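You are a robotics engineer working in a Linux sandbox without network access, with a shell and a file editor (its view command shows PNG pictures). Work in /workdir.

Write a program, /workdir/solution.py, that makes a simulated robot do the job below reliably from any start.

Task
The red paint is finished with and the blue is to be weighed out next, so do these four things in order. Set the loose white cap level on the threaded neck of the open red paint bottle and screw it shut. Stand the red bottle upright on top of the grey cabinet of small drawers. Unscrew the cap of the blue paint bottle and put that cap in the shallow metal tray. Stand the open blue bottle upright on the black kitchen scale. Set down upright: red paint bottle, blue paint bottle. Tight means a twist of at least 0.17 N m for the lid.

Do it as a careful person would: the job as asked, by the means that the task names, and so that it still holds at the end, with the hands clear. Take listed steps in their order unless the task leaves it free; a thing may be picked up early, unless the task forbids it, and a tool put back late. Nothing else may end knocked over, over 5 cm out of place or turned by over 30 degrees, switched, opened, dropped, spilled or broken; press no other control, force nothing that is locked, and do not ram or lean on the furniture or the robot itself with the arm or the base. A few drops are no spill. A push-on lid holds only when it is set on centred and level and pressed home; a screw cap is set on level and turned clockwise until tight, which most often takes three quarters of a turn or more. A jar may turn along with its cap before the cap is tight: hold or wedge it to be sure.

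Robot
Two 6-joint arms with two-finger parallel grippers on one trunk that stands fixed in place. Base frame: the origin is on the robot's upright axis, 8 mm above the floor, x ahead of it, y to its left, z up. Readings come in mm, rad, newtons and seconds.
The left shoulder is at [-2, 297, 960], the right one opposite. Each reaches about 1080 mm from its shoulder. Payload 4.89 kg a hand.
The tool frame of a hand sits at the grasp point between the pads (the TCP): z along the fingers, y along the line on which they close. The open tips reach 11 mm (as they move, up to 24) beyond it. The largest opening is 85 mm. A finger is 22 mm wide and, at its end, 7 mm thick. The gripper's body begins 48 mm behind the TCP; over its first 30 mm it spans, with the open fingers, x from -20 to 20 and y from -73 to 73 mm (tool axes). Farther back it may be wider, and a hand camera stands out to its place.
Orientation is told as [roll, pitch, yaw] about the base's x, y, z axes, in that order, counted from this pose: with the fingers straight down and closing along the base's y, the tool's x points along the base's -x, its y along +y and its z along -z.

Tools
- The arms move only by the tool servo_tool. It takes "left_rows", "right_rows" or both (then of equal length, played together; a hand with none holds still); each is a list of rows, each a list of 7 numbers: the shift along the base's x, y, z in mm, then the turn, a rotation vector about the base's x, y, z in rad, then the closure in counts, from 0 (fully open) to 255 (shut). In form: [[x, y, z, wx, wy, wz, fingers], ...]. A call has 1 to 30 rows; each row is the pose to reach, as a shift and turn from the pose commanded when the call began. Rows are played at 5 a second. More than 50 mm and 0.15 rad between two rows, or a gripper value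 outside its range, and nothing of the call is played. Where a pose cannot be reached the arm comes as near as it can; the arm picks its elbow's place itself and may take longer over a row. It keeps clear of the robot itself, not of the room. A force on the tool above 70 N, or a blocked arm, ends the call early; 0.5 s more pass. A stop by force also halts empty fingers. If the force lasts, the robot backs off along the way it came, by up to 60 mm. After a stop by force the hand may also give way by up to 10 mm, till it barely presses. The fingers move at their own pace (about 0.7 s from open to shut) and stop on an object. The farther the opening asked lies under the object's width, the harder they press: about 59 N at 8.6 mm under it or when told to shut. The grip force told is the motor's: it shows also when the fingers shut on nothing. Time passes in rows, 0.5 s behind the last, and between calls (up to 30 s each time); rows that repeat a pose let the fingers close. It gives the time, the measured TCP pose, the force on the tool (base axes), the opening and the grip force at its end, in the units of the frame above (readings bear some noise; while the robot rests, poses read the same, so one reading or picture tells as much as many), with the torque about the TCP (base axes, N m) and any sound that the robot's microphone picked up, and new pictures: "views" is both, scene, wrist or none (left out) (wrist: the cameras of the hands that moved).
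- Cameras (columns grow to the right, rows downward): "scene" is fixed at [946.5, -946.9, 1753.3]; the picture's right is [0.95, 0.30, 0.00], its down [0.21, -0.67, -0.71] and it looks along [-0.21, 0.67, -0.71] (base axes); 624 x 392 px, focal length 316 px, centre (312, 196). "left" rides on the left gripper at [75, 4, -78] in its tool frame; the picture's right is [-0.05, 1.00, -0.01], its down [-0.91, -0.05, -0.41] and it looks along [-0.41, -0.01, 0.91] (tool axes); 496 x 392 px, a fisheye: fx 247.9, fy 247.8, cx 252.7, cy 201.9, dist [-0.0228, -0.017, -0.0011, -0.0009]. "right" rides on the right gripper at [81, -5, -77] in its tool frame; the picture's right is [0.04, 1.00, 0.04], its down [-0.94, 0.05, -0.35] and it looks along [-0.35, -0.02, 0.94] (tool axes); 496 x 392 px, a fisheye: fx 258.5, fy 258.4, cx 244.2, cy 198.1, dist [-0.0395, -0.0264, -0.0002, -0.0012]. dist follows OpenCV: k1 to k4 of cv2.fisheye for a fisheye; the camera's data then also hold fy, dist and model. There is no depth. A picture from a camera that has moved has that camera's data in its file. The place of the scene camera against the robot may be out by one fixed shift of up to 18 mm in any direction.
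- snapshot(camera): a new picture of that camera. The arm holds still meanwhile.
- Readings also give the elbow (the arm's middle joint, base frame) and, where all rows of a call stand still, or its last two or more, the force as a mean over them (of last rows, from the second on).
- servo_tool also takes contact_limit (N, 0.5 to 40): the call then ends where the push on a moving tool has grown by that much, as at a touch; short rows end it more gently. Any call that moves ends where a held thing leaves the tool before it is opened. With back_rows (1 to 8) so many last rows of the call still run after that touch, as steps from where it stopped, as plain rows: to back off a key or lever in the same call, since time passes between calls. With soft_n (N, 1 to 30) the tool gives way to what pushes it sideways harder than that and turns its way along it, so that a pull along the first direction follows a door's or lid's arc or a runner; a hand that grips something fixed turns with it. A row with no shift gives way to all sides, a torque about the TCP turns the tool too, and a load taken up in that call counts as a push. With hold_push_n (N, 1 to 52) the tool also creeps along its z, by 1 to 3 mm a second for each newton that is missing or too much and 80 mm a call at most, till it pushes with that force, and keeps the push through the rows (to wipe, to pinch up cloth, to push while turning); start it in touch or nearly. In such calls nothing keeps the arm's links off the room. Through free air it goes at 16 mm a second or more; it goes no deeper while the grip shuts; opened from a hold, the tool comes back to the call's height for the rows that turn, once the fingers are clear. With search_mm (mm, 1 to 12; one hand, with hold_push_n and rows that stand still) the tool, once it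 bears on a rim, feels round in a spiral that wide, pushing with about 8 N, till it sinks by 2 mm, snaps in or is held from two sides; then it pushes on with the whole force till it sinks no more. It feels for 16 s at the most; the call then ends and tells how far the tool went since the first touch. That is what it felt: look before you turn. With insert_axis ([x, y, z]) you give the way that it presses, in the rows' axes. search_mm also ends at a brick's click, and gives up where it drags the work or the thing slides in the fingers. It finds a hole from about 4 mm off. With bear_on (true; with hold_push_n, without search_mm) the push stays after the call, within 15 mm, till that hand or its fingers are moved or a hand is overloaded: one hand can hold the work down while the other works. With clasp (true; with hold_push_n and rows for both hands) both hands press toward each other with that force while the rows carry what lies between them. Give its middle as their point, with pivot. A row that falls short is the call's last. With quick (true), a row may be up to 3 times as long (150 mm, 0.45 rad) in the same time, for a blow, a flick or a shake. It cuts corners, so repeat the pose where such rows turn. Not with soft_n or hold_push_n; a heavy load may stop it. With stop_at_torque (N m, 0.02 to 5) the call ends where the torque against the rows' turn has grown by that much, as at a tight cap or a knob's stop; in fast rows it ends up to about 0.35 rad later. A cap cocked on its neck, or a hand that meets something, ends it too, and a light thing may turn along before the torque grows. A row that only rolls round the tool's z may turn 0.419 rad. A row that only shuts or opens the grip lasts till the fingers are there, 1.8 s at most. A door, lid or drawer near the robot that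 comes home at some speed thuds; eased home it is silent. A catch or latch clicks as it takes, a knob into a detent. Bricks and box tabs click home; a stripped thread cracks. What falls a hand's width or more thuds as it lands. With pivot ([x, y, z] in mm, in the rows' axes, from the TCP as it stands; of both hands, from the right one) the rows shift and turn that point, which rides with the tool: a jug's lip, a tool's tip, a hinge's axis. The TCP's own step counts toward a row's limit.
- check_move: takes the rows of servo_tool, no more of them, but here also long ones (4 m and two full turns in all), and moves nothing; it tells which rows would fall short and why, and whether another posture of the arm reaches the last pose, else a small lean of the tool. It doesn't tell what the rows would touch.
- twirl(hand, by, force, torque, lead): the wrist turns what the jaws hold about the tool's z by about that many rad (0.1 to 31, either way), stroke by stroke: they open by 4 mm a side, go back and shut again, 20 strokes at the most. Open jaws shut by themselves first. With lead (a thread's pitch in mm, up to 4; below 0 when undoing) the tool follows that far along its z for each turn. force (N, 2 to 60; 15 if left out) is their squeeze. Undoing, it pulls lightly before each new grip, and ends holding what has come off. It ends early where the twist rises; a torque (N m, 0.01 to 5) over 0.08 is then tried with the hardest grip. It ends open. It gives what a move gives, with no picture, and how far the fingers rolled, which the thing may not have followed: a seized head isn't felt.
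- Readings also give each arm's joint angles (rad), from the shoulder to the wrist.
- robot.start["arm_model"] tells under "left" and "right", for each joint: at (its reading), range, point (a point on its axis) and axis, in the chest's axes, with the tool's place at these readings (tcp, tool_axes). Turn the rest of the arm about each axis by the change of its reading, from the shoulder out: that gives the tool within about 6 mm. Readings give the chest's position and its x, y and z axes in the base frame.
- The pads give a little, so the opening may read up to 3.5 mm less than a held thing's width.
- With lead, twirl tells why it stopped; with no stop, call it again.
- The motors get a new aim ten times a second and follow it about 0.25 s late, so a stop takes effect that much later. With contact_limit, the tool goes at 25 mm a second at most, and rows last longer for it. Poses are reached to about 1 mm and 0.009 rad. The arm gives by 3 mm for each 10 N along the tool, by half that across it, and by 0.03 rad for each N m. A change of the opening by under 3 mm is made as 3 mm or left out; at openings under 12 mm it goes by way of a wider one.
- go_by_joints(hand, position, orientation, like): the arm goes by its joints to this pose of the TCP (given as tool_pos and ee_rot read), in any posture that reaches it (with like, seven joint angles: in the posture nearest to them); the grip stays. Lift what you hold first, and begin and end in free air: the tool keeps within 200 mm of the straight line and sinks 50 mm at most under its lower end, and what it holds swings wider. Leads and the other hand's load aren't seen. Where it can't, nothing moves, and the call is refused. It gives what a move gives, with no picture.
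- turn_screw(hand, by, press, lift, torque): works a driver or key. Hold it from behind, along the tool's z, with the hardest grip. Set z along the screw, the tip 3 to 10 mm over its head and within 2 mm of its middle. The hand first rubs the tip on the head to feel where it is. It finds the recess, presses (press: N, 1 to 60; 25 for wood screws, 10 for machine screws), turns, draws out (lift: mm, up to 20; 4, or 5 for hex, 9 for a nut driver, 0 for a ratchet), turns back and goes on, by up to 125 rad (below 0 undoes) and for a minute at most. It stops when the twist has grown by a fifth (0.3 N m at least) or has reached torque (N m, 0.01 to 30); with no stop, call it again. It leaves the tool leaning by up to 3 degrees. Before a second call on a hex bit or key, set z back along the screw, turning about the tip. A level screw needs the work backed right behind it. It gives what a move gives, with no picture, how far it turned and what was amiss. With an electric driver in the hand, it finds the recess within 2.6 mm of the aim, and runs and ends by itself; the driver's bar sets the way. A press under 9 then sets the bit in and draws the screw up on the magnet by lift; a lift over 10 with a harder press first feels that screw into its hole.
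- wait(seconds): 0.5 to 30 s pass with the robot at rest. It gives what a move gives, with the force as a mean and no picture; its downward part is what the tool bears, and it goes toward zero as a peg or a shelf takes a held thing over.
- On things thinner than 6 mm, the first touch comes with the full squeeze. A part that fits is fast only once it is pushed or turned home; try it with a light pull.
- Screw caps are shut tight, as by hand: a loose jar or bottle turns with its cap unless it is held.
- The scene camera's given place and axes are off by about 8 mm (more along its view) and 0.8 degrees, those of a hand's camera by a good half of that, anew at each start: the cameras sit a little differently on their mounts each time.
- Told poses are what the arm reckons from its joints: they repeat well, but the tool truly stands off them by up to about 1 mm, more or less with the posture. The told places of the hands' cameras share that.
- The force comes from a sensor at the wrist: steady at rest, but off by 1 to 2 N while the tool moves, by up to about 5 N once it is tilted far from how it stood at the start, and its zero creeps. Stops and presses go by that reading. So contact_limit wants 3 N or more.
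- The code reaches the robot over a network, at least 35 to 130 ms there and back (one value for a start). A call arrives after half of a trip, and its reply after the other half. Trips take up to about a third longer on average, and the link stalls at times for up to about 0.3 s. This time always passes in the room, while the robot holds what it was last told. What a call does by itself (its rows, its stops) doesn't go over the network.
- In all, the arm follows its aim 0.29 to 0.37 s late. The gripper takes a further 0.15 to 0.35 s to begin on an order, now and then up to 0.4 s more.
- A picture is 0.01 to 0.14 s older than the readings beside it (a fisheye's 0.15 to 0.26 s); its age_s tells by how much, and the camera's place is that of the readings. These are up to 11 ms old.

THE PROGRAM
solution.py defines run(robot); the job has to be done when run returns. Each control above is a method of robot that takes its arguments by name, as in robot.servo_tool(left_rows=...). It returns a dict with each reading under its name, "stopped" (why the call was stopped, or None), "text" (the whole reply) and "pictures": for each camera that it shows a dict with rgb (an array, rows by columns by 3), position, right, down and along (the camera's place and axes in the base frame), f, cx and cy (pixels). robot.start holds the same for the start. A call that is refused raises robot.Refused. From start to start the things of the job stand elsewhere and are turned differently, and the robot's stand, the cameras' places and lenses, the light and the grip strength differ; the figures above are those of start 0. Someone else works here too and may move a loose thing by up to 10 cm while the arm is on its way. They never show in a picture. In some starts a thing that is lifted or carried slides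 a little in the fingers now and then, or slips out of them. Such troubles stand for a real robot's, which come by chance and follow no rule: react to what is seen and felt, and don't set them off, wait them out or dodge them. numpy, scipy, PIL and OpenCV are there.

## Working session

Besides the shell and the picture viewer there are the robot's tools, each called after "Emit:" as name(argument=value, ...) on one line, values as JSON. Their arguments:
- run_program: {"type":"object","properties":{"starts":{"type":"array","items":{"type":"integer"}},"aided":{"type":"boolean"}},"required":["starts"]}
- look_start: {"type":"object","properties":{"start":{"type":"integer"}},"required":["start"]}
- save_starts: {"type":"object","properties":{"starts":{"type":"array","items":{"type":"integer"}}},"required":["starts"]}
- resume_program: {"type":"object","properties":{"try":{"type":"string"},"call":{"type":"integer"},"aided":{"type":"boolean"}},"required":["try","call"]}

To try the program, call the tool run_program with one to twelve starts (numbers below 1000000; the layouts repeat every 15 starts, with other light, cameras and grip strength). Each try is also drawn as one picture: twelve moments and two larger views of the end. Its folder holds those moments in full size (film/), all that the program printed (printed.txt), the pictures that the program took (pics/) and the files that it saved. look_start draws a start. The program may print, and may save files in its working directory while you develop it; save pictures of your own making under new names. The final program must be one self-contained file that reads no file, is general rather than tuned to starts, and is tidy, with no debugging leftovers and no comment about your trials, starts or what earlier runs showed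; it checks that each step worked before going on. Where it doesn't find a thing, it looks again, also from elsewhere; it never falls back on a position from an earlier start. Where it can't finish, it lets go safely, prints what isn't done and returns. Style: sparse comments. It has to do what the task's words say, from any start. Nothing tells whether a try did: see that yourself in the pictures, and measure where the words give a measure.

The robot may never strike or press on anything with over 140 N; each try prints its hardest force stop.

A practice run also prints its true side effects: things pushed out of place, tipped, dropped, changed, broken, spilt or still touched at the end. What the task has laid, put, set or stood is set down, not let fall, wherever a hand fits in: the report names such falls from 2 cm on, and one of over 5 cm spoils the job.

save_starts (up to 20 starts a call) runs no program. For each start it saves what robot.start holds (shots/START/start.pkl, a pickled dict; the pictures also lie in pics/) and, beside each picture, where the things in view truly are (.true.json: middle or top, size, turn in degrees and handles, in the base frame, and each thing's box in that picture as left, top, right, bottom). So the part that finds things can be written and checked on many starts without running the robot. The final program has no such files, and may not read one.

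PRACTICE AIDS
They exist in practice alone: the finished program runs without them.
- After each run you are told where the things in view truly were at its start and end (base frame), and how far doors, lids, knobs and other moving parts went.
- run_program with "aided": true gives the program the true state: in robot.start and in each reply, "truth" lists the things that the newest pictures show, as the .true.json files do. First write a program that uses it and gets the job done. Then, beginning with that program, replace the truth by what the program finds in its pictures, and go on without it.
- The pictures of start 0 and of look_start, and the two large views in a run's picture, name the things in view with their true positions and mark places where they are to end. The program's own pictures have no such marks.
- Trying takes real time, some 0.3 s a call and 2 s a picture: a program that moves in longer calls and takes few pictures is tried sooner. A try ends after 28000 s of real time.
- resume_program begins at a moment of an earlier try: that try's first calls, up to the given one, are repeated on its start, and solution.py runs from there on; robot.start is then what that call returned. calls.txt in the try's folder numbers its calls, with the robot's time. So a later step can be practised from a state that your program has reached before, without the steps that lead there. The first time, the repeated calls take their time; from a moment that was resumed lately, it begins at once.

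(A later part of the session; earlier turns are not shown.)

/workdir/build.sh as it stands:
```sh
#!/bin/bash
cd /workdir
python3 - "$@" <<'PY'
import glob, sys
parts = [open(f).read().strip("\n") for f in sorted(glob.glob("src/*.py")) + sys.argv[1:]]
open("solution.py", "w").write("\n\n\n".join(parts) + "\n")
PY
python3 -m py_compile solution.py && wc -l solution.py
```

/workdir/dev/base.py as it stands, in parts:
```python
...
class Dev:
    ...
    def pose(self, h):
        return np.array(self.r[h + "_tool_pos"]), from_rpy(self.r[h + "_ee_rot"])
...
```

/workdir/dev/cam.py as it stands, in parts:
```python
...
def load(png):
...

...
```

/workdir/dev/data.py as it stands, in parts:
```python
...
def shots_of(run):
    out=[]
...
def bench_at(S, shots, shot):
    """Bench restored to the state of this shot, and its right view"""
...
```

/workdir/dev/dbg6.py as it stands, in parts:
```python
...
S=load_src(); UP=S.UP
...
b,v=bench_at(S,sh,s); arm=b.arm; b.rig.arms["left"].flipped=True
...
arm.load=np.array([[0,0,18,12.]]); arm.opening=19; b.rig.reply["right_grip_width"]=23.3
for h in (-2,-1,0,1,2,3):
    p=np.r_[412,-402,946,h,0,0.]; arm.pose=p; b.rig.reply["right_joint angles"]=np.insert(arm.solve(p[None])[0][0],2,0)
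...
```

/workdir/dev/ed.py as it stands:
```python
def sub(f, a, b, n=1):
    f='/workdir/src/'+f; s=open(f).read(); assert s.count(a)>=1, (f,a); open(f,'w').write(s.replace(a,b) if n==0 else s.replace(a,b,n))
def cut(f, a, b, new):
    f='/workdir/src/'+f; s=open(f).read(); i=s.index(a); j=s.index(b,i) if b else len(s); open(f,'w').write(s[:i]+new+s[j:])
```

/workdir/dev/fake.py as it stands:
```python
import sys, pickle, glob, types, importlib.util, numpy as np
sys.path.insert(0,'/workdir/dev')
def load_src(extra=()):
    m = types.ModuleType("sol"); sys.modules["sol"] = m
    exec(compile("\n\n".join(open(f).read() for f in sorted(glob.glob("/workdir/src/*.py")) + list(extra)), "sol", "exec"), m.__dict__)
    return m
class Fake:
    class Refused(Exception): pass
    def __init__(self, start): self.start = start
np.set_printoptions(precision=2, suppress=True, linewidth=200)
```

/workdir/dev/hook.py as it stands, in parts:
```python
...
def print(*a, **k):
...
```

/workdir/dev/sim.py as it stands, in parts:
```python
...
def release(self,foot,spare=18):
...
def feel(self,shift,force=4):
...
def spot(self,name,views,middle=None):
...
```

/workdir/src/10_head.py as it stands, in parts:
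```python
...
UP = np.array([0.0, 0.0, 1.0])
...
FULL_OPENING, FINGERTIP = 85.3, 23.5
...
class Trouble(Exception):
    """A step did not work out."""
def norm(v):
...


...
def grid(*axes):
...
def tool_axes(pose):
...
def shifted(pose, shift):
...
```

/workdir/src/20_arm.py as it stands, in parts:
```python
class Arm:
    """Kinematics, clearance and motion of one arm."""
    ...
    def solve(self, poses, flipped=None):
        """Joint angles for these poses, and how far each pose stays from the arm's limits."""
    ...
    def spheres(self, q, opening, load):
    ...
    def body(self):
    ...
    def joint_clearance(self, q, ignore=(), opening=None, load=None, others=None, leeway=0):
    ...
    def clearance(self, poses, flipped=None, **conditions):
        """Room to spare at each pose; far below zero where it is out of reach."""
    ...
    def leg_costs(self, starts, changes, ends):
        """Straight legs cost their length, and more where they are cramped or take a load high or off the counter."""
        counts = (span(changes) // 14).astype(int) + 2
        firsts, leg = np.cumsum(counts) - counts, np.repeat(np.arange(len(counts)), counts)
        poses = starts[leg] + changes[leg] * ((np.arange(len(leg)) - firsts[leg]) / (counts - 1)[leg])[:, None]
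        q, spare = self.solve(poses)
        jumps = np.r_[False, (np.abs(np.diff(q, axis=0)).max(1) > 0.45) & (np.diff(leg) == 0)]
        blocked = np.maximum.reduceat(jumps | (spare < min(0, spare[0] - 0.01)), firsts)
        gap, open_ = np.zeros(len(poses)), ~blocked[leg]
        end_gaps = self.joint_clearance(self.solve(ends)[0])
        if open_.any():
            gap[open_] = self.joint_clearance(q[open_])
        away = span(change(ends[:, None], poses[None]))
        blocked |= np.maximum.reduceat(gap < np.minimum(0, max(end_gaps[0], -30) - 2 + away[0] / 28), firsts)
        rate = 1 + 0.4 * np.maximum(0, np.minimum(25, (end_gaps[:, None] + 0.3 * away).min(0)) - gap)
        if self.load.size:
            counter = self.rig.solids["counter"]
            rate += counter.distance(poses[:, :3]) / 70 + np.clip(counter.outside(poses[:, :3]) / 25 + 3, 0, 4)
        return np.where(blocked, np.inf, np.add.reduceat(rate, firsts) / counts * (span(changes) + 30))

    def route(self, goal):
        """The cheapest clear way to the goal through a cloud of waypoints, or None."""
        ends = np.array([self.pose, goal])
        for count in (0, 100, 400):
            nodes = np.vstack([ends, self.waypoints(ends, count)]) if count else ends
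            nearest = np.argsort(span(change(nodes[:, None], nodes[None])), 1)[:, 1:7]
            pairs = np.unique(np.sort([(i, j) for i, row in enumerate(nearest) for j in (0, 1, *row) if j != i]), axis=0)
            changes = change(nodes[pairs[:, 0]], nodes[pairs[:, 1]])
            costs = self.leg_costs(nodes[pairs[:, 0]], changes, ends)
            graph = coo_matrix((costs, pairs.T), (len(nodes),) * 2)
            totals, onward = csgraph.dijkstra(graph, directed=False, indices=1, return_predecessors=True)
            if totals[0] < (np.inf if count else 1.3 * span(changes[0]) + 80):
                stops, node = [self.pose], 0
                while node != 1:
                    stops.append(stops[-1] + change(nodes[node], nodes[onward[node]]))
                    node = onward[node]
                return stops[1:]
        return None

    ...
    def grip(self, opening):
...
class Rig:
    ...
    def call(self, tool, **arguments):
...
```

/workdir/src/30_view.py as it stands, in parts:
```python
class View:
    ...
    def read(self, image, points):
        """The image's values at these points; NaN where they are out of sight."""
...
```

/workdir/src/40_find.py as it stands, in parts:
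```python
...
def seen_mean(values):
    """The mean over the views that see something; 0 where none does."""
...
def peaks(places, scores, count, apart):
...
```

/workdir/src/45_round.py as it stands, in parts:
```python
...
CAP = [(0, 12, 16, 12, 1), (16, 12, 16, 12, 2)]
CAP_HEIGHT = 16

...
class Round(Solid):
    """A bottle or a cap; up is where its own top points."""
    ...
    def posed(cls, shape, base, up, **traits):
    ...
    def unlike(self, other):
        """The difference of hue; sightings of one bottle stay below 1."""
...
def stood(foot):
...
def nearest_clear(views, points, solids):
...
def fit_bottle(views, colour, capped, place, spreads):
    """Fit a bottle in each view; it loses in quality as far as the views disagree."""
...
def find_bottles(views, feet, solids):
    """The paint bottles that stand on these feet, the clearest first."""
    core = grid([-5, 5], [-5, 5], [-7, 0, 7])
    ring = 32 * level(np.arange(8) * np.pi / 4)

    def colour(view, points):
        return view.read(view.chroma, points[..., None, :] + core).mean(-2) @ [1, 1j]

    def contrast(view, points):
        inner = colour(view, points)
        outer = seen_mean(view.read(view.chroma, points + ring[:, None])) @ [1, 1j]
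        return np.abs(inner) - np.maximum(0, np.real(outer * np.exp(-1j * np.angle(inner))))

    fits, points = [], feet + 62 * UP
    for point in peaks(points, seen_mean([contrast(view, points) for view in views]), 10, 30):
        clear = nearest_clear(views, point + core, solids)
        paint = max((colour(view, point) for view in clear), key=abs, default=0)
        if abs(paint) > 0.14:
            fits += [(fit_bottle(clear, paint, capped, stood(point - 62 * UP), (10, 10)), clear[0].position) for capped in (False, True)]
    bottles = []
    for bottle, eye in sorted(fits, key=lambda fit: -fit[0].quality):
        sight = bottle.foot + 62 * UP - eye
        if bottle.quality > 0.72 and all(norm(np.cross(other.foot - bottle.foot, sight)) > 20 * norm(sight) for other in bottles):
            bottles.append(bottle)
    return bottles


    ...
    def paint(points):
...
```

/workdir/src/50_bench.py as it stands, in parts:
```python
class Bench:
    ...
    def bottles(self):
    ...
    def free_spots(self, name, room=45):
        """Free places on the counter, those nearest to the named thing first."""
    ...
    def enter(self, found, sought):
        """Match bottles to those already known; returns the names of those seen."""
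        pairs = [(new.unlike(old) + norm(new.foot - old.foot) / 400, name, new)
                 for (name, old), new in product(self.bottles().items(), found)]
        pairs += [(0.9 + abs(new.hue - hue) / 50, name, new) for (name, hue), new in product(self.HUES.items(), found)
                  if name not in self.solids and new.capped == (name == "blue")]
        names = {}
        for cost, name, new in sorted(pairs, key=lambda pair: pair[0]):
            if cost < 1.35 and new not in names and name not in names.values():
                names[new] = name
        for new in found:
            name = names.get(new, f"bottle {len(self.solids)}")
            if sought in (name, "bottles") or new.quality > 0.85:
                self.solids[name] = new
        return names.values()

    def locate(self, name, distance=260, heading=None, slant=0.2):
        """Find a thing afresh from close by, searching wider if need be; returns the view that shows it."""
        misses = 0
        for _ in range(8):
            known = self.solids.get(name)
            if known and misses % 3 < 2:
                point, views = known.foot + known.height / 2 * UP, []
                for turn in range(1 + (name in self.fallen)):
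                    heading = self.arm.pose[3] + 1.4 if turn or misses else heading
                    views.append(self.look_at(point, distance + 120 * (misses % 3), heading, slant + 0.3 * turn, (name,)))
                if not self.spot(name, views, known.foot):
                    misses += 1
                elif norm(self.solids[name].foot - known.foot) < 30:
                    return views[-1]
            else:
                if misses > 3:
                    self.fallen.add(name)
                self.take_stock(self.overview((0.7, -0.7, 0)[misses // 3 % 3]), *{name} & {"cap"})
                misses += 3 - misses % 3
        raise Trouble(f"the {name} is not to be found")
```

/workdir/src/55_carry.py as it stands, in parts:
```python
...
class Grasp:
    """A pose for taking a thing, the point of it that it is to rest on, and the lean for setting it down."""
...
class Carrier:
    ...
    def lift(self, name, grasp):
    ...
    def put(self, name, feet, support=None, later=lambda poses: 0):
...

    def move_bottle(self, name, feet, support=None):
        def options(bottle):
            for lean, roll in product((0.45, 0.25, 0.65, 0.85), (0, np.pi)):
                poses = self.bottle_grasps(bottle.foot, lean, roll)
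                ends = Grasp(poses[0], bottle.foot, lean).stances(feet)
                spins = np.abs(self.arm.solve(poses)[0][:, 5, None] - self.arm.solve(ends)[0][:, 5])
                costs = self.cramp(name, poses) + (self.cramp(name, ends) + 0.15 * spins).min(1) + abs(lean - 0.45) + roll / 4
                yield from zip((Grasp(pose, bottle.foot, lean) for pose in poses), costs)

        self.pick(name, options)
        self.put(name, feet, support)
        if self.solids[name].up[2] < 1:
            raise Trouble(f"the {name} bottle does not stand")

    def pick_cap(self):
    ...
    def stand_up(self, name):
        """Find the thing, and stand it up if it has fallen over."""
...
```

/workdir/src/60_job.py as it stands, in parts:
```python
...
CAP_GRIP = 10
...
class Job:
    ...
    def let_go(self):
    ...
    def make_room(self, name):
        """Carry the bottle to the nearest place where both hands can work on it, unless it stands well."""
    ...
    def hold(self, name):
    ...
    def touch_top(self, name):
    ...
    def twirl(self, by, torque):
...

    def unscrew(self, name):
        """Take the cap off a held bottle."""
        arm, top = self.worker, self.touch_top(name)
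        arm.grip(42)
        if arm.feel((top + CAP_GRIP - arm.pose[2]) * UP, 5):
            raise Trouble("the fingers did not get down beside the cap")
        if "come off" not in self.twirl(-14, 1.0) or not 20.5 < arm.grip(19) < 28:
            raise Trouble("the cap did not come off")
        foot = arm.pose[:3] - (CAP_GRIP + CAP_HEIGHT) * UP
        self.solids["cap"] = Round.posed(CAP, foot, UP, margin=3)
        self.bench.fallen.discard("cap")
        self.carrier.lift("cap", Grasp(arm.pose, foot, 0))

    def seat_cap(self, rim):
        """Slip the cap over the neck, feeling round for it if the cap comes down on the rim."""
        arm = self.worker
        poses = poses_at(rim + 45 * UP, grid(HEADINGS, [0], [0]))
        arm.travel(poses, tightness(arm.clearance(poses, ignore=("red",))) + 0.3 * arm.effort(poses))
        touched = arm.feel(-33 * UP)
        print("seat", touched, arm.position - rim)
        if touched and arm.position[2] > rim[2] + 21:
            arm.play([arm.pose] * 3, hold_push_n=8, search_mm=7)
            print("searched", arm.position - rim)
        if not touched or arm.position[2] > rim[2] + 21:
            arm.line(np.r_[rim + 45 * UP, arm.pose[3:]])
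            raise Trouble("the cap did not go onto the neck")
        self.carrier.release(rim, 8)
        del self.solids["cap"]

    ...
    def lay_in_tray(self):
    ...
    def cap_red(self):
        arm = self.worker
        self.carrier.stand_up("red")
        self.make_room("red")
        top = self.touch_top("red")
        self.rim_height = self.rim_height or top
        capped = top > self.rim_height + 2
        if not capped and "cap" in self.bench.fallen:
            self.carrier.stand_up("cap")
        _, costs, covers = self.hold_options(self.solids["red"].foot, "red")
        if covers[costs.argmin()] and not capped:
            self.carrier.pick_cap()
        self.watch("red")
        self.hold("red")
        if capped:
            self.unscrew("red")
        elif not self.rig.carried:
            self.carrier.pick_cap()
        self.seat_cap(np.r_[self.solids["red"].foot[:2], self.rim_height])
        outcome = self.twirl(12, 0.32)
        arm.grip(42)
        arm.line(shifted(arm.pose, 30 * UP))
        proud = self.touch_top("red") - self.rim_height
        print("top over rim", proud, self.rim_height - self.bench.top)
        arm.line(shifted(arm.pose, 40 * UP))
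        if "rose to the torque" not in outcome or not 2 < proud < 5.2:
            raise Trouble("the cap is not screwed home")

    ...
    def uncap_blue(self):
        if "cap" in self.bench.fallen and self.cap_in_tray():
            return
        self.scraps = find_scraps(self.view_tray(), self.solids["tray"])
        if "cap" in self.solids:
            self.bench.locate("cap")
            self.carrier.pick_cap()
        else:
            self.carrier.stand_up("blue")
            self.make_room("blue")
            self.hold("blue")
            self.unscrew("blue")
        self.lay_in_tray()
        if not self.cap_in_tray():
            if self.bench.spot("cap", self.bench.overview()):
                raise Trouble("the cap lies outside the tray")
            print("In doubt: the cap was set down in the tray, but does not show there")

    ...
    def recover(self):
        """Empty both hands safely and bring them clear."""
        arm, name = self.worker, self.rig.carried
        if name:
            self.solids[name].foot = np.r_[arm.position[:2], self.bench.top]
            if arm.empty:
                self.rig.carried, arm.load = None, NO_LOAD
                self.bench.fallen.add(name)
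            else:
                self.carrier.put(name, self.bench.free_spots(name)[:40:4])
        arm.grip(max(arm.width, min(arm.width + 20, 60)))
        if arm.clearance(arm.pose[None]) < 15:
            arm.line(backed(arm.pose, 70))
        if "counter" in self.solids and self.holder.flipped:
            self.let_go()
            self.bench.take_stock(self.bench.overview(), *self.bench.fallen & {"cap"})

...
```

```bash
cd /workdir/dev; cat >> dbg6.py <<'E'
k=i[0]; arm.pose=np.r_[p[:3],g[k,3:]]
print(g[k], arm.clearance(g[k][None]))
for z in (0,2,5,10,14,20,30,60):
    q=arm.solve(S.shifted(arm.pose,z*UP)[None])[0]
    print(z, {n:round(float(arm.joint_clearance(q,ignore=[x for x in b.solids if x!=n])[0]),1) for n in ("blue","mast","cabinet")})
print(b.solids["blue"], arm.clearance(S.shifted(np.linspace(arm.pose,g[k],12),60*UP)))
E
sed -i 's/for h in (-2,-1,0,1,2,3)/for h in (0,)/; s/i\[:4\]/i[:1]/' dbg6.py; python3 dbg6.py; ../lg 023_start32 100 113 120
```

```text
0 [-0.34 -0.29  2.34  2.04  1.57 -0.34] [-0.1] [2.29 2.51] [-2.09  0.    0.  ] [[-1.07  0.69  1.32  2.01  1.57  1.03]] [False]
[ 528.56 -989.98  880.1    -2.09    0.      0.  ] [7.19]
0 {'blue': -0.1, 'mast': 14.0, 'cabinet': 14.0}
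2 {'blue': 1.9, 'mast': 14.6, 'cabinet': 14.6}
5 {'blue': 4.9, 'mast': 15.5, 'cabinet': 15.5}
10 {'blue': 9.9, 'mast': 17.4, 'cabinet': 17.4}
14 {'blue': 13.9, 'mast': 19.2, 'cabinet': 19.2}
20 {'blue': 19.9, 'mast': 22.2, 'cabinet': 22.2}
30 {'blue': 24.0, 'mast': 24.0, 'cabinet': 24.0}
60 {'blue': 24.0, 'mast': 24.0, 'cabinet': 24.0}
Round(foot=array([ 412.48, -403.4 ,  806.1 ]), height=102, half=(0.0, 0.0), yaw=0.0, radius=np.float64(18.0), margin=8.0, hollow=False, up=array([0., 0., 1.]), quality=np.float64(0.9438188579925976), colour=np.complex128(-0.403706431388855-0.381494402885437j), capped=True) [24.01 11.26  3.14 -1.15 -2.71 -2.57 -1.46  0.12  1.91  3.73  5.51  7.19]
100 t328 uncap_blue>hold>travel l 15  [ 363 -354  869] w 70.0 gf 0 
101 t329 uncap_blue>hold>watch>travel r 1  [ 412 -404  996] w 54.4 gf 0 
102 t330 uncap_blue>hold>watch>shoot r 1  [ 412 -404  996] w 54.4 gf 0 
    spot blue True [ 412.5 -403.4  806.1] 0.94
103 t332 uncap_blue>hold>reach_in>line l 3  [ 374 -365  869] w 70.0 gf 0 
104 t339 uncap_blue>hold>reach_in>feel l 30  [ 413 -403  865] w 70.0 gf 0 
105 t341 uncap_blue>hold>grip l 1  [ 413 -403  866] w 33.6 gf 58 
106 t342 uncap_blue>hold>watch>travel r 1  [ 412 -404  996] w 54.4 gf 0 
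107 t343 uncap_blue>hold>watch>shoot r 1  [ 412 -404  996] w 54.4 gf 0 
    spot blue True [ 412.5 -402.7  806.1] 0.93
108 t345 uncap_blue>unscrew>touch_top>touch>grip r 1  [ 412 -404  996] w 0.0 gf 45 
109 t347 uncap_blue>unscrew>touch_top>touch>travel r 5  [ 412 -402  948] w 0.0 gf 45 
110 t350 uncap_blue>unscrew>touch_top>touch>feel r 21  [ 413 -402  931] w 0.0 gf 48 STOP touch
111 t351 uncap_blue>unscrew>touch_top>touch>line r 3  [ 412 -402  946] w 0.0 gf 44 
112 t353 uncap_blue>unscrew>grip r 1  [ 412 -403  946] w 42.0 gf 0 
113 t358 uncap_blue>unscrew>feel r 19  [ 413 -403  918] w 42.0 gf 0 
```

```bash
cd /workdir/dev; cat >> dbg6.py <<'E'
p=S.shifted(np.linspace(arm.pose,g[k],12),60*UP)[4]
c,r=arm.spheres(arm.solve(p[None])[0],23,arm.load); c2,r2=b.rig.arms["left"].body()
d=S.norm(c[0][:,None]-c2)-r[:,None]-r2; i,j=np.unravel_index(d.argmin(),d.shape); print("PAIR",i,j,d.min(),c[0][i],c2[j])
E
python3 dbg6.py | tail -1; cat > dbg5.py <<'E'
from data import *
S=load_src(); UP=S.UP
sh=shots_of("023_start36"); s=[x for x in sh if x["n"]==79][0]
b,v=bench_at(S,sh,s)
_f=S.fit_bottle
def f(views,*a):
    r=_f(views,*a); core=S.grid([-5, 5], [-5, 5], [-7, 0, 7])
    c=v.read(v.chroma,r.foot+62*UP+core).mean(0)@[1,1j]
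    if r.quality>0.7: print(r.foot.round(), round(r.hue), round(abs(r.colour),2), r.capped, round(r.quality,2), round(np.degrees(np.angle(c))), round(abs(c),2))
    return r
S.fit_bottle=f
b.spot("red",[v],b.solids["red"].foot)
E
python3 dbg5.py
```

```text
PAIR 2 16 0.28657059453556144 [ 155.99 -320.81  960.  ] [ 245.91 -237.89  982.06]
[563. -22. 794.] -10 0.62 True 0.92 -12 0.57
[ 597. -113.  794.] -136 0.55 True 0.92 -136 0.47
[563. -21. 794.] -29 0.21 True 0.92 -12 0.57
```

```bash
cd /workdir/dev && python3 - <<'E'
from ed import *
sub("20_arm.py", "gap < np.minimum(0, max(end_gaps[0], -30) - 2 + away[0] / 28), firsts)", "gap < min(0, end_gaps[0] - 2) * np.maximum(0, 1 - (away[0] / 180) ** 2), firsts)")
cut("45_round.py", "    fits, points = [], feet + 62", "    bottles = []", '''    def paint(views, point):
        return max((np.nan_to_num(colour(view, point)) for view in views), key=abs, default=0)

    fits, points = [], feet + PAINT_HEIGHT * UP
    for point in peaks(points, seen_mean([contrast(view, points) for view in views]), 10, 30):
        clear = nearest_clear(views, point + core, solids)
        for capped in (False, True) if abs(paint(clear, point)) > 0.14 else ():
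            bottle = fit_bottle(clear, paint(clear, point), capped, stood(point - PAINT_HEIGHT * UP), (10, 10))
            bottle.colour = max(bottle.colour, paint(clear, bottle.foot + PAINT_HEIGHT * UP), key=abs)
            fits.append((bottle, clear[0].position))
''')
sub("45_round.py", "bottle.foot + 62 * UP - eye", "bottle.foot + PAINT_HEIGHT * UP - eye")
sub("45_round.py", "CAP_HEIGHT = 16", "CAP_HEIGHT, PAINT_HEIGHT = 16, 62")
sub("50_bench.py", '''        pairs = [(new.unlike(old) + norm(new.foot - old.foot) / 400, name, new)
                 for (name, old), new in product(self.bottles().items(), found)]
''', '''        pairs = []
        for (name, old), new in product(self.bottles().items(), found):
            apart = norm(new.foot - old.foot)
            pairs.append((new.unlike(old) * min(1, 0.3 + apart / 50) + apart / 400, name, new))
''')
E
grep -n -B3 -A12 "slipped" ../runs/022_start23/log.txt | cut -c1-160 | head -40
```

```text
225-153 t477 weigh_blue>move_bottle>pick>lift>line r 3  [ 597 -183  877] w 34.3 gf 30 
226-154 t480 weigh_blue>move_bottle>put>travel r 14  [ 705 -339  923] w 24.5 gf 0 STOP stopped in row 8 (right hand): the held thing left the tool; the commande
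227-    truth blue paint bottle [ 650. -259.  842.] tilt 0
228:PRINT weigh_blue: the load has slipped out of the fingers
229-155 t481 recover>grip r 1  [ 705 -340  923] w 43.9 gf 0 
230-156 t483 recover>line r 7  [ 703 -309  986] w 43.9 gf 0 
231-157 t484 recover>let_go>travel l 1  [ 390  440 1151] w 70.4 gf 0 
232-158 t490 recover>overview>look_at>travel r 24  [ 557  -14 1164] w 43.9 gf 0 
233-159 t491 recover>overview>look_at>shoot r 1  [ 557  -14 1164] w 43.9 gf 0 
234-160 t494 recover>overview>look_at>travel r 13  [ 759 -262 1165] w 43.9 gf 0 
235-161 t495 recover>overview>look_at>shoot r 1  [ 759 -262 1165] w 43.9 gf 0 
236-162 t498 recover>overview>look_at>travel r 14  [ 823 -603 1132] w 43.9 gf 0 
237-163 t499 recover>overview>look_at>shoot r 1  [ 824 -603 1132] w 43.9 gf 0 
238-    spot scale True [ 784.1 -406.2  793.8] 0
239-    spot tray True [1008.1 -563.3  793.8] 0
240-    spot bottles False  red:[713  16]h-9o0.96 bottle 8:[1053 -368]h10c0.93 bottle 9:[1024 -298]h34c0.86 blue:[ 650 -261]h-135o0.91 bottle 11:[ 960 -252]h-94
```

```bash
cd /workdir/dev && python3 - <<'E'
from ed import *
sub("50_bench.py", '''    def locate(self, name, distance=260, heading=None, slant=0.2):
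        """Find a thing afresh from close by, searching wider if need be; returns the view that shows it."""
''', '''    def locate(self, name, *how):
        view = self.search(name, *how)
        if not view:
            raise Trouble(f"{name}: not to be found")
        return view

    def search(self, name, distance=260, heading=None, slant=0.2):
        """Look for a thing afresh from close by, then wider; returns the view that shows it, or None."""
''')
sub("50_bench.py", '''        raise Trouble(f"the {name} is not to be found")''', '''        return None''')
cut("60_job.py", "    def unscrew", "    def seat_cap", '''    def unscrew(self, name):
        """Turn the cap of a held bottle off its thread; returns the grasp on it."""
        arm, top = self.worker, self.touch_top(name)
        arm.grip(42)
        if arm.feel((top + CAP_GRIP - arm.pose[2]) * UP, 5):
            raise Trouble("the fingers did not get down beside the cap")
        if not 20.5 < arm.grip(19) < 28:
            raise Trouble(f"there is no cap on the {name} bottle")
        if "come off" not in self.twirl(-14, 1.0) or not 20.5 < arm.grip(19) < 28:
            raise Trouble("the cap did not come off")
        foot = arm.pose[:3] - (CAP_GRIP + CAP_HEIGHT) * UP
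        self.solids["cap"] = Round.posed(CAP, foot, UP, margin=3)
        self.bench.fallen.discard("cap")
        return Grasp(arm.pose, foot, 0)

''')
sub("60_job.py", '''            self.unscrew("red")''', '''            self.carrier.lift("cap", self.unscrew("red"))''')
cut("60_job.py", '''        if "cap" in self.solids:
            self.bench.locate("cap")''', "        self.lay_in_tray()\n", '''        if "cap" in self.solids and self.bench.search("cap"):
            self.carrier.pick_cap()
        else:
            self.carrier.stand_up("blue")
            self.make_room("blue")
            self.hold("blue")
            grasp = self.unscrew("blue")
            self.let_go()
            self.carrier.lift("cap", grasp)
''')
sub("60_job.py", "self.carrier.put(name, self.bench.free_spots(name)[:40:4])", "self.carrier.put_aside(name)")
sub("55_carry.py", "    def move_bottle(", '''    def put_aside(self, name):
        """Set the load down on a free spot or, if there is no way to one, on the counter right below."""
        arm = self.arm
        try:
            self.put(name, self.bench.free_spots(name)[:40:4])
        except Trouble:
            rest = self.bench.top + (self.grasp.pose[:3] - self.grasp.foot)[2]
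            if not self.rig.carried or not arm.feel((rest - 8 - arm.pose[2]) * UP) or arm.pose[2] > rest + 10:
                raise
            self.release(np.r_[arm.pose[:2], self.bench.top])

    def move_bottle(''')
E
cat > drop.py <<'E'
import os as _os, json as _json
_play = Arm.play
_PLAN = {}


def _dropping(self, poses, **options):
    """Dev only: let go of the load on the way, by plan."""
    rig = self.rig
    if not _PLAN:
        key = int(abs(rig.robot.start["right_tool_pos"][0]) * 10)
        _PLAN.update(rng=np.random.default_rng(key), left=[tuple(x) for x in DROPS])
    where = [f.name for f in _tb.extract_stack()]
    for step, name in _PLAN["left"]:
        if self.load.size and rig.carried == name and step in where and "travel" in where and len(poses) > 4 and "tip_up" not in where:
            _PLAN["left"].remove((step, name))
            poses = np.array(poses)[:_PLAN["rng"].integers(4, len(poses) + 1)]
            axes = tool_axes(poses)
            closure = np.full((len(poses), 1), 255 * (1 - self.opening / FULL_OPENING))
            closure[-4:] -= 45
            rows = np.hstack([poses[:, :3] - self.aim, Rotation.from_matrix(axes @ self.aim_axes.T).as_rotvec(), closure])
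            rig.call("servo_tool", right_rows=rows.tolist())
            self.pose, self.aim, self.aim_axes = poses[-1], poses[-1, :3], axes[-1]
            print("DROPPED", name, self.pose[:3])
            return _play(self, [self.pose])
    return _play(self, poses, **options)


Arm.play = _dropping
DROPS = [("cap_red", "cap"), ("uncap_blue", "cap")]
E
cd ..; ./build.sh dev/hook.py dev/drop.py; cd dev; export OMP_NUM_THREADS=1; timeout 550 python3 sim.py all 0;  python3 t_bot.py 2>&1 | tail -5 | cut -c1-200
```

```text
1759 solution.py
14 of 14 clean
Traceback (most recent call last):
  File "/workdir/dev/t_bot.py", line 4, in <module>
    S=load_src(); D=datasets(); M=pickle.load(open('tmp/mounts.pkl','rb'))
                                              ~~~~^^^^^^^^^^^^^^^^^^^^^^^
FileNotFoundError: [Errno 2] No such file or directory: 'tmp/mounts.pkl'
```

Emit:
run_program(starts=[41,42,43,44], aided=true)

```text
start 41: the program ran to its end; ended at 1116 s after 376 calls; force stops 0; side effects: none; picture: runs/024_start41/film.png
truly, at the start (base frame, mm): red paint bottle middle [724.0, -126.0, 848.0], turned -21.0 degrees; small parts cabinet top top [737.0, 109.0, 1099.0], turned -49.0 degrees; blue paint bottle middle [734.0, -201.0, 848.0], turned -150.0 degrees; scrap tray middle [1074.0, -409.0, 810.0], turned 34.0 degrees; kitchen scale pan top [844.0, -346.0, 817.0], turned 29.0 degrees; top left small parts cabinet drawer middle [638.0, 215.0, 1047.0], slid to 0.0 (shut 0.0, open 125.0); model brick middle [691.0, 97.0, 1033.0], turned 144.0 degrees; top second small parts cabinet drawer middle [702.0, 142.0, 1047.0], slid to 0.0 (shut 0.0, open 125.0); second left small parts cabinet drawer middle [638.0, 215.0, 974.0],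 slid to -0.0 (shut 0.0, open 125.0)
truly, at the end (base frame, mm): red paint bottle middle [733.0, 103.0, 1148.0], turned -13.0 degrees; small parts cabinet top top [737.0, 109.0, 1099.0], turned -49.0 degrees; blue paint bottle middle [734.0, -201.0, 848.0], turned -150.0 degrees; scrap tray middle [1074.0, -409.0, 810.0], turned 34.0 degrees; kitchen scale pan top [844.0, -346.0, 817.0], turned 29.0 degrees; top left small parts cabinet drawer middle [638.0, 215.0, 1047.0], slid to 0.0 (shut 0.0, open 125.0); second left small parts cabinet drawer middle [638.0, 215.0, 974.0], slid to -0.0 (shut 0.0, open 125.0); kitchen scale tare button middle [943.0, -410.0, 818.0], slid to -0.0 (shut 0.0, open 2.0); kitchen scale middle [853.0, -362.0, 808.0], turned 29.0 degrees; third left small parts cabinet drawer middle [638.0, 215.0, 901.0], slid to 0.0 (shut 0.0, open 125.0); foam offcut middle [1040.0, -417.0, 808.0], turned 31.0 degrees; foam offcut middle [1081.0, -421.0, 808.0], turned 81.0 degrees; top second small parts cabinet drawer middle [702.0, 142.0, 1047.0], slid to 0.0 (shut 0.0, open 125.0)
truly, parts that move: top left small parts cabinet drawer slides from 0 (shut) to 125 (open) mm: 0 at the start, 0 to 0 on the way, 0 at the end; top second small parts cabinet drawer slides from 0 (shut) to 125 (open) mm: 0 at the start, 0 to 0 on the way, 0 at the end; second left small parts cabinet drawer slides from 0 (shut) to 125 (open) mm: -0 at the start, -0 to -0 on the way, -0 at the end; second second small parts cabinet drawer slides from 0 (shut) to 125 (open) mm: 0 at the start, 0 to 0 on the way, 0 at the end; third left small parts cabinet drawer slides from 0 (shut) to 125 (open) mm: 0 at the start, 0 to 0 on the way, 0 at the end; top third small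 parts cabinet drawer slides from 0 (shut) to 125 (open) mm: 0 at the start, 0 to 0 on the way, 0 at the end; second third small parts cabinet drawer slides from 0 (shut) to 125 (open) mm: 0 at the start, 0 to 0 on the way, 0 at the end; top right small parts cabinet drawer slides from 0 (shut) to 125 (open) mm: 0 at the start, 0 to 0 on the way, 0 at the end
cap_red: the load has slipped out of the fingers
uncap_blue: the load has slipped out of the fingers
uncap_blue: the right hand has no clear way
uncap_blue: the right hand has no clear way
uncap_blue: there is no cap on the blue bottle
uncap_blue: the right hand has no clear way
Not done: putting the blue bottle's cap in the tray; standing the blue bottle on the scale

start 42: the program ran to its end; ended at 908 s after 317 calls; force stops 0; side effects: none; picture: runs/024_start42/film.png
truly, at the start (base frame, mm): red paint bottle middle [750.0, -211.0, 854.0], turned -36.0 degrees; small parts cabinet top top [750.0, 74.0, 1105.0], turned -48.0 degrees; blue paint bottle middle [710.0, -59.0, 854.0], turned 178.0 degrees; scrap tray middle [1047.0, -431.0, 816.0], turned -146.0 degrees; kitchen scale pan top [845.0, -357.0, 823.0], turned 51.0 degrees; top left small parts cabinet drawer middle [648.0, 178.0, 1053.0], slid to 0.0 (shut 0.0, open 125.0); top second small parts cabinet drawer middle [714.0, 106.0, 1053.0], slid to 0.0 (shut 0.0, open 125.0)
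truly, at the end (base frame, mm): red paint bottle middle [476.0, 45.0, 854.0], turned -6.0 degrees; small parts cabinet top top [750.0, 74.0, 1105.0], turned -48.0 degrees; blue paint bottle middle [710.0, -59.0, 854.0], turned 178.0 degrees; scrap tray middle [1047.0, -431.0, 816.0], turned -146.0 degrees; kitchen scale pan top [845.0, -357.0, 823.0], turned 51.0 degrees; top left small parts cabinet drawer middle [648.0, 178.0, 1053.0], slid to 0.0 (shut 0.0, open 125.0); foam offcut middle [1024.0, -457.0, 814.0], turned -49.0 degrees; kitchen scale tare button middle [960.0, -379.0, 824.0], slid to -0.0 (shut 0.0, open 2.0); second left small parts cabinet drawer middle [648.0, 178.0, 980.0], slid to -0.0 (shut 0.0, open 125.0); kitchen scale middle [859.0, -368.0, 814.0], turned 51.0 degrees; foam offcut middle [1039.0, -418.0, 814.0], turned -99.0 degrees; foam offcut middle [1080.0, -422.0, 814.0], turned -149.0 degrees; third left small parts cabinet drawer middle [648.0, 178.0, 907.0], slid to 0.0 (shut 0.0, open 125.0); lid middle [1123.0, -303.0, 898.0], turned 8.0 degrees
truly, parts that move: top left small parts cabinet drawer slides from 0 (shut) to 125 (open) mm: 0 at the start, 0 to 0 on the way, 0 at the end; top second small parts cabinet drawer slides from 0 (shut) to 125 (open) mm: 0 at the start, 0 to 0 on the way, 0 at the end; second left small parts cabinet drawer slides from 0 (shut) to 125 (open) mm: -0 at the start, -0 to -0 on the way, -0 at the end; second second small parts cabinet drawer slides from 0 (shut) to 125 (open) mm: 0 at the start, 0 to 0 on the way, 0 at the end; third left small parts cabinet drawer slides from 0 (shut) to 125 (open) mm: 0 at the start, 0 to 0 on the way, 0 at the end; top third small parts cabinet drawer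 slides from 0 (shut) to 125 (open) mm: 0 at the start, 0 to 0 on the way, 0 at the end; second third small parts cabinet drawer slides from 0 (shut) to 125 (open) mm: 0 at the start, 0 to 0 on the way, 0 at the end; top right small parts cabinet drawer slides from 0 (shut) to 125 (open) mm: 0 at the start, 0 to 0 on the way, 0 at the end
cap_red: the load has slipped out of the fingers
cap_red: cap: not seen in front of the fingers
cap_red: cap: it lies otherwise than it seemed to
cap_red: cap: it lies otherwise than it seemed to
cap_red: cap: it lies otherwise than it seemed to
Not done: screwing the cap on the red bottle; standing the red bottle on the cabinet; putting the blue bottle's cap in the tray; standing the blue bottle on the scale

start 43: the program ran to its end; ended at 527 s after 181 calls; force stops 0; side effects: none; picture: runs/024_start43/film.png
truly, at the start (base frame, mm): red paint bottle middle [530.0, -540.0, 856.0], turned 115.0 degrees; small parts cabinet top top [649.0, -458.0, 1107.0], turned -90.0 degrees; blue paint bottle middle [464.0, -374.0, 856.0], turned -51.0 degrees; scrap tray middle [508.0, -1086.0, 818.0], turned -96.0 degrees; kitchen scale pan top [429.0, -733.0, 825.0], turned -14.0 degrees; model brick middle [599.0, -419.0, 1042.0], turned 98.0 degrees; top left small parts cabinet drawer middle [643.0, -312.0, 1055.0], slid to 0.0 (shut 0.0, open 125.0); top second small parts cabinet drawer middle [644.0, -409.0, 1055.0], slid to 0.0 (shut 0.0, open 125.0)
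truly, at the end (base frame, mm): red paint bottle middle [428.0, -293.0, 856.0], turned 101.0 degrees; small parts cabinet top top [649.0, -458.0, 1107.0], turned -90.0 degrees; blue paint bottle middle [464.0, -374.0, 856.0], turned -51.0 degrees; scrap tray middle [508.0, -1086.0, 818.0], turned -96.0 degrees; kitchen scale pan top [429.0, -733.0, 825.0], turned -14.0 degrees; lid middle [682.0, -1008.0, 900.0], turned -101.0 degrees; foam offcut middle [522.0, -1055.0, 816.0], turned -99.0 degrees; foam offcut middle [493.0, -1084.0, 816.0], turned -49.0 degrees; lid middle [692.0, -872.0, 900.0], turned -91.0 degrees; foam offcut middle [513.0, -1121.0, 816.0], turned 1.0 degrees; green paint bottle middle [682.0, -1008.0, 856.0], turned -101.0 degrees; lid middle [678.0, -807.0, 900.0], turned -33.0 degrees; kitchen scale tare button middle [457.0, -847.0, 826.0], slid to -0.0 (shut 0.0, open 2.0); orange paint bottle middle [692.0, -872.0, 856.0], turned -91.0 degrees; sand paint bottle middle [678.0, -807.0, 856.0], turned -33.0 degrees; lid middle [670.0, -726.0, 900.0], turned -33.0 degrees
truly, parts that move: top left small parts cabinet drawer slides from 0 (shut) to 125 (open) mm: 0 at the start, 0 to 0 on the way, 0 at the end; top second small parts cabinet drawer slides from 0 (shut) to 125 (open) mm: 0 at the start, 0 to 0 on the way, 0 at the end; top third small parts cabinet drawer slides from 0 (shut) to 125 (open) mm: 0 at the start, 0 to 0 on the way, 0 at the end; second second small parts cabinet drawer slides from 0 (shut) to 125 (open) mm: 0 at the start, 0 to 0 on the way, 0 at the end; second left small parts cabinet drawer slides from 0 (shut) to 125 (open) mm: -0 at the start, -0 to -0 on the way, -0 at the end; second third small parts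 cabinet drawer slides from 0 (shut) to 125 (open) mm: 0 at the start, 0 to 0 on the way, 0 at the end; top right small parts cabinet drawer slides from 0 (shut) to 125 (open) mm: 0 at the start, 0 to 0 on the way, 0 at the end; third second small parts cabinet drawer slides from 0 (shut) to 125 (open) mm: 0 at the start, 0 to 0 on the way, 0 at the end
cap_red: the load has slipped out of the fingers
cap_red: the right hand has no clear way
cap_red: the right hand has no clear way
cap_red: the right hand has no clear way
cap_red: the right hand has no clear way
Not done: screwing the cap on the red bottle; standing the red bottle on the cabinet; putting the blue bottle's cap in the tray; standing the blue bottle on the scale

start 44: the program ran to its end; ended at 584 s after 191 calls; force stops 0; side effects: none; picture: runs/024_start44/film.png
truly, at the start (base frame, mm): red paint bottle middle [638.0, -231.0, 850.0], turned -94.0 degrees; small parts cabinet top top [720.0, 39.0, 1101.0], turned -51.0 degrees; blue paint bottle middle [684.0, -102.0, 850.0], turned 46.0 degrees; scrap tray middle [1036.0, -586.0, 812.0], turned 18.0 degrees; kitchen scale pan top [766.0, -335.0, 819.0], turned 22.0 degrees; top left small parts cabinet drawer middle [624.0, 148.0, 1049.0], slid to 0.0 (shut 0.0, open 125.0); model brick middle [657.0, 37.0, 1036.0], turned 137.0 degrees; top second small parts cabinet drawer middle [685.0, 73.0, 1049.0], slid to 0.0 (shut 0.0, open 125.0); model brick middle [679.0, 67.0, 1036.0], turned 162.0 degrees; second left small parts cabinet drawer middle [624.0, 148.0, 976.0], slid to -0.0 (shut 0.0, open 125.0); second second small parts cabinet drawer middle [685.0, 73.0, 976.0], slid to 0.0 (shut 0.0, open 125.0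); top third small parts cabinet drawer middle [747.0, -2.0, 1049.0], slid to 0.0 (shut 0.0, open 125.0)
truly, at the end (base frame, mm): red paint bottle middle [714.0, 31.0, 1150.0], turned -64.0 degrees; small parts cabinet top top [720.0, 39.0, 1101.0], turned -51.0 degrees; blue paint bottle middle [767.0, -334.0, 868.0], turned 20.0 degrees; scrap tray middle [1036.0, -586.0, 812.0], turned 18.0 degrees; kitchen scale pan top [766.0, -335.0, 819.0], turned 22.0 degrees; top right small parts cabinet drawer middle [809.0, -77.0, 1049.0], slid to 0.0 (shut 0.0, open 125.0); second right small parts cabinet drawer middle [809.0, -77.0, 976.0], slid to 0.0 (shut 0.0, open 125.0); top third small parts cabinet drawer middle [747.0, -2.0, 1049.0], slid to 0.0 (shut 0.0, open 125.0); lid middle [714.0, 31.0, 1195.0], turned -139.0 degrees; second third small parts cabinet drawer middle [747.0, -2.0, 976.0], slid to 0.0 (shut 0.0, open 125.0); third right small parts cabinet drawer middle [809.0, -77.0, 903.0], slid to 0.0 (shut 0.0, open 125.0); model brick middle [657.0, 37.0, 1036.0], turned 137.0 degrees; kitchen scale middle [772.0, -352.0, 810.0], turned 22.0 degrees; top second small parts cabinet drawer middle [685.0, 73.0, 1049.0], slid to 0.0 (shut 0.0, open 125.0); third third small parts cabinet drawer middle [747.0, -2.0, 903.0], slid to 0.0 (shut 0.0, open 125.0); lid middle [972.0, -170.0, 895.0], turned -49.0 degrees
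truly, parts that move: top left small parts cabinet drawer slides from 0 (shut) to 125 (open) mm: 0 at the start, 0 to 0 on the way, 0 at the end; top second small parts cabinet drawer slides from 0 (shut) to 125 (open) mm: 0 at the start, 0 to 0 on the way, 0 at the end; second left small parts cabinet drawer slides from 0 (shut) to 125 (open) mm: -0 at the start, -0 to -0 on the way, -0 at the end; second second small parts cabinet drawer slides from 0 (shut) to 125 (open) mm: 0 at the start, 0 to 0 on the way, 0 at the end; top third small parts cabinet drawer slides from 0 (shut) to 125 (open) mm: 0 at the start, 0 to 0 on the way, 0 at the end; third left small parts cabinet drawer slides from 0 (shut) to 125 (open) mm: 0 at the start, 0 to 0 on the way, 0 at the end; bottom left small parts cabinet drawer slides from 0 (shut) to 125 (open) mm: 0 at the start, 0 to 0 on the way, 0 at the end; third second small parts cabinet drawer slides from 0 (shut) to 125 (open) mm: 0 at the start, 0 to 0 on the way, 0 at the end
cap_red: the load has slipped out of the fingers
uncap_blue: the load has slipped out of the fingers
Done.
```

```bash
cd /workdir; cat > ev <<'E'
#!/bin/bash
# ev RUN : events after first drop
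awk '/^[0-9]/{n=$1; w=$3} /DROPPED|slipped/{on=1} on && (/PRINT.*(: |DROPPED)/ || /spot cap/ || /truth (held )?lid/) {print n, (/spot/ ? substr(w,index(w,">")+1,26) : ""), $0}' /workdir/runs/$1/log.txt | sed 's/  */ /g' | cut -c1-${2:-110}
E
chmod +x ev; for s in 41 43; do echo == $s; ./ev 024_start$s | head -44; done
```

```text
== 41
61 PRINT DROPPED cap [496.3 47.2 955.8]
62 PRINT cap_red: the load has slipped out of the fingers
72 overview>look_at>shoot>_dr spot cap True [513.3 -1.7 798.6] 0.47
85 stand_up>locate>search>loo spot cap True [513.1 -2.3 798.6] 0.51
98 pick_cap>pick>shoot>_dropp spot cap True [514.2 -2.4 798.6] 0.73
127 truth lid1 [ 733. 102. 1217.] tilt 0 
128 truth lid1 [ 733. 103. 1192.] tilt 0 
163 truth lid0 [ 779. -198. 811.] tilt 90 JUMP 329
163 PRINT DROPPED cap [ 823.6 -251.9 926.3]
164 truth lid0 [ 764. -197. 810.] tilt 90 JUMP 15
164 PRINT uncap_blue: the load has slipped out of the fingers
172 overview>look_at>shoot>_dr spot cap False [ 823. -252.1 798.6] 0.0
188 search>look_at>shoot>_drop spot cap False [ 823. -252.1 798.6] 0.0
193 search>look_at>shoot>_drop spot cap False [ 823. -252.1 798.6] 0.0
200 search>overview>look_at>sh spot cap True [ 761.4 -192.1 798.6] 0.35
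205 search>look_at>shoot>_drop spot cap True [ 764. -196. 798.6] 0.4
206 PRINT uncap_blue: the right hand has no clear way
214 overview>look_at>shoot>_dr spot cap False [ 764. -196. 798.6] 0.4
232 search>look_at>shoot>_drop spot cap False [ 764. -196. 798.6] 0.4
237 search>look_at>shoot>_drop spot cap False [ 764. -196. 798.6] 0.4
244 search>overview>look_at>sh spot cap False [ 764. -196. 798.6] 0.4
249 search>look_at>shoot>_drop spot cap True [ 764.2 -196.4 798.6] 0.37
250 PRINT uncap_blue: the right hand has no clear way
258 overview>look_at>shoot>_dr spot cap False [ 764.2 -196.4 798.6] 0.37
276 search>look_at>shoot>_drop spot cap False [ 764.2 -196.4 798.6] 0.37
281 search>look_at>shoot>_drop spot cap True [ 811.1 -266.9 816.6] 0.24
285 search>look_at>shoot>_drop spot cap True [ 745.2 -310.4 816.6] 0.25
289 search>look_at>shoot>_drop spot cap True [ 727.2 -334.4 798.6] 0.26
294 search>look_at>shoot>_drop spot cap True [ 763.3 -196.6 798.6] 0.29
299 search>look_at>shoot>_drop spot cap False [ 763.3 -196.6 798.6] 0.29
305 search>overview>look_at>sh spot cap False [ 763.3 -196.6 798.6] 0.29
310 search>look_at>shoot>_drop spot cap False [ 763.3 -196.6 798.6] 0.29
331 PRINT uncap_blue: there is no cap on the blue bottle
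343 overview>look_at>shoot>_dr spot cap False [ 763.3 -196.6 798.6] 0.29
361 search>look_at>shoot>_drop spot cap False [ 763.3 -196.6 798.6] 0.29
366 search>look_at>shoot>_drop spot cap True [ 764. -196. 798.6] 0.3
367 PRINT uncap_blue: the right hand has no clear way
376 overview>look_at>shoot>_dr spot cap False [ 764. -196. 798.6] 0.3
376 PRINT Not done: putting the blue bottle's cap in the tray; standing the blue bottle on the scale
== 43
61 PRINT DROPPED cap [ 428.1 -291.9 950.2]
62 PRINT cap_red: the load has slipped out of the fingers
73 overview>look_at>shoot>_dr spot cap True [ 463.8 -325.6 807.5] 0.41
87 stand_up>locate>search>loo spot cap False [ 463.8 -325.6 807.5] 0.41
91 stand_up>locate>search>loo spot cap True [ 464.1 -325.1 807.5] 0.3
92 PRINT cap_red: the right hand has no clear way
100 overview>look_at>shoot>_dr spot cap False [ 464.1 -325.1 807.5] 0.3
114 stand_up>locate>search>loo spot cap False [ 464.1 -325.1 807.5] 0.3
118 stand_up>locate>search>loo spot cap True [ 463.8 -324.3 807.5] 0.28
119 PRINT cap_red: the right hand has no clear way
127 overview>look_at>shoot>_dr spot cap True [ 463.9 -325.1 807.5] 0.38
141 stand_up>locate>search>loo spot cap False [ 463.9 -325.1 807.5] 0.38
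145 stand_up>locate>search>loo spot cap True [ 463.8 -324.5 807.5] 0.33
146 PRINT cap_red: the right hand has no clear way
154 overview>look_at>shoot>_dr spot cap True [ 465.1 -325.1 807.5] 0.39
168 stand_up>locate>search>loo spot cap False [ 465.1 -325.1 807.5] 0.39
172 stand_up>locate>search>loo spot cap True [ 463.8 -323.9 807.5] 0.3
173 PRINT cap_red: the right hand has no clear way
181 overview>look_at>shoot>_dr spot cap True [ 464.3 -325.4 807.5] 0.32
181 PRINT Not done: screwing the cap on the red bottle; standing the red bottle on the cabinet; putting the bl
```

```bash
cd /workdir; for s in 42 44; do echo == $s; ./ev 024_start$s 90 | head -36; done; cd dev; python3 - <<'E'
from data import *
for run in ("024_start42","024_start43","024_start41","024_start44"):
    sh=shots_of(run); last=None
    for s in sh:
        T=[t for t in s["reply"].get("truth",[]) if t["name"]=="lid" and t["centre"][2]<860]
        if T and T[0]["centre"]!=last: last=T[0]["centre"]; print(run[-2:], s["n"],last,T[0]["tilt"], end="; ")
    print()
E
```

```text
== 42
65 PRINT DROPPED cap [475.7 45.1 948.2]
66 PRINT cap_red: the load has slipped out of the fingers
77 overview>look_at>shoot>_dr spot cap True [490.6 10.7 805.3] 0.3
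90 stand_up>locate>search>loo spot cap True [489.6 12.1 805.3] 0.48
93 stand_up>tip_up>pick>shoot spot cap False [489.6 12.1 805.3] 0.48
97 stand_up>tip_up>pick>locat spot cap True [489.2 11.7 805.3] 0.43
99 stand_up>tip_up>pick>shoot spot cap False [489.2 11.7 805.3] 0.43
103 stand_up>tip_up>pick>locat spot cap True [489.2 12.1 805.3] 0.47
105 stand_up>tip_up>pick>shoot spot cap False [489.2 12.1 805.3] 0.47
109 stand_up>tip_up>pick>locat spot cap True [489. 12.1 805.3] 0.41
111 stand_up>tip_up>pick>shoot spot cap True [489.4 11.5 805.3] 0.44
115 truth held lid [ 1. 0. 22.] tilt 180 
118 truth lid0 [542. -65. 813.] tilt 180 
120 stand_up>tip_up>put>shoot> spot cap True [539.6 -63.9 805.3] 0.42
122 stand_up>tip_up>pick>shoot spot cap True [541.7 -65.5 805.3] 0.35
126 truth held lid [-5. -0. 24.] tilt 180 
127 truth held lid [-4. -0. 23.] tilt 135 
128 truth held lid [-4. -0. 24.] tilt 90 
130 truth lid0 [539. -65. 817.] tilt 90 
132 stand_up>tip_up>put>shoot> spot cap True [537.9 -68.2 805.3] 0.33
136 stand_up>tip_up>pick>shoot spot cap False [537.9 -68.2 805.3] 0.33
141 stand_up>tip_up>pick>locat spot cap True [538.1 -65.2 805.3] 0.35
145 stand_up>tip_up>pick>shoot spot cap True [539. -66.3 805.3] 0.34
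148 stand_up>tip_up>pick>shoot spot cap False [539. -66.3 805.3] 0.34
154 stand_up>tip_up>pick>locat spot cap True [538.5 -66. 805.3] 0.42
156 stand_up>tip_up>pick>shoot spot cap False [538.5 -66. 805.3] 0.42
162 stand_up>tip_up>pick>locat spot cap True [538.5 -65.8 805.3] 0.4
164 stand_up>tip_up>pick>shoot spot cap False [538.5 -65.8 805.3] 0.4
170 stand_up>tip_up>pick>locat spot cap True [538.5 -65.6 805.3] 0.43
170 PRINT cap_red: cap: not seen in front of the fingers
178 overview>look_at>shoot>_dr spot cap False [538.5 -65.6 805.3] 0.43
191 stand_up>locate>search>loo spot cap False [538.5 -65.6 805.3] 0.43
196 stand_up>locate>search>loo spot cap False [538.5 -65.6 805.3] 0.43
202 stand_up>locate>search>ove spot cap True [ 812. -424.7 823.3] 0.26
207 stand_up>locate>search>loo spot cap True [ 808.3 -415.7 823.3] 0.24
210 stand_up>tip_up>pick>shoot spot cap False [ 808.3 -415.7 823.3] 0.24
== 44
38 PRINT DROPPED cap [ 624. -217.3 979.4]
39 PRINT cap_red: the load has slipped out of the fingers
47 overview>look_at>shoot>_dr spot cap True [ 569. -155.2 801.6] 0.43
60 stand_up>locate>search>loo spot cap False [ 569. -155.2 801.6] 0.43
64 stand_up>locate>search>loo spot cap True [ 570.5 -155. 801.6] 0.47
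67 pick_cap>pick>shoot>_dropp spot cap True [ 568.2 -154.5 801.6] 0.82
106 truth lid1 [ 714. 31. 1219.] tilt 0 
107 truth lid1 [ 714. 31. 1195.] tilt 0 
124 truth lid0 [ 603. -169. 920.] tilt 0 
153 truth lid0 [ 984. -455. 809.] tilt 180 JUMP 489
153 PRINT DROPPED cap [1018.7 -563.7 880.7]
154 PRINT uncap_blue: the load has slipped out of the fingers
163 overview>look_at>shoot>_dr spot cap True [ 987.9 -457. 801.6] 0.26
42 11 [501.0, -35.0, 813.0] 0; 42 80 [490.0, 12.0, 813.0] 180; 42 120 [542.0, -65.0, 813.0] 180; 42 132 [539.0, -65.0, 817.0] 90; 
43 11 [385.0, -368.0, 815.0] 0; 43 76 [464.0, -326.0, 815.0] 180; 
41 11 [479.0, -6.0, 807.0] 0; 41 75 [514.0, -2.0, 807.0] 0; 41 170 [764.0, -197.0, 810.0] 90; 
44 11 [459.0, -66.0, 809.0] 0; 44 49 [568.0, -154.0, 809.0] 0; 44 163 [984.0, -455.0, 809.0] 180; 
```

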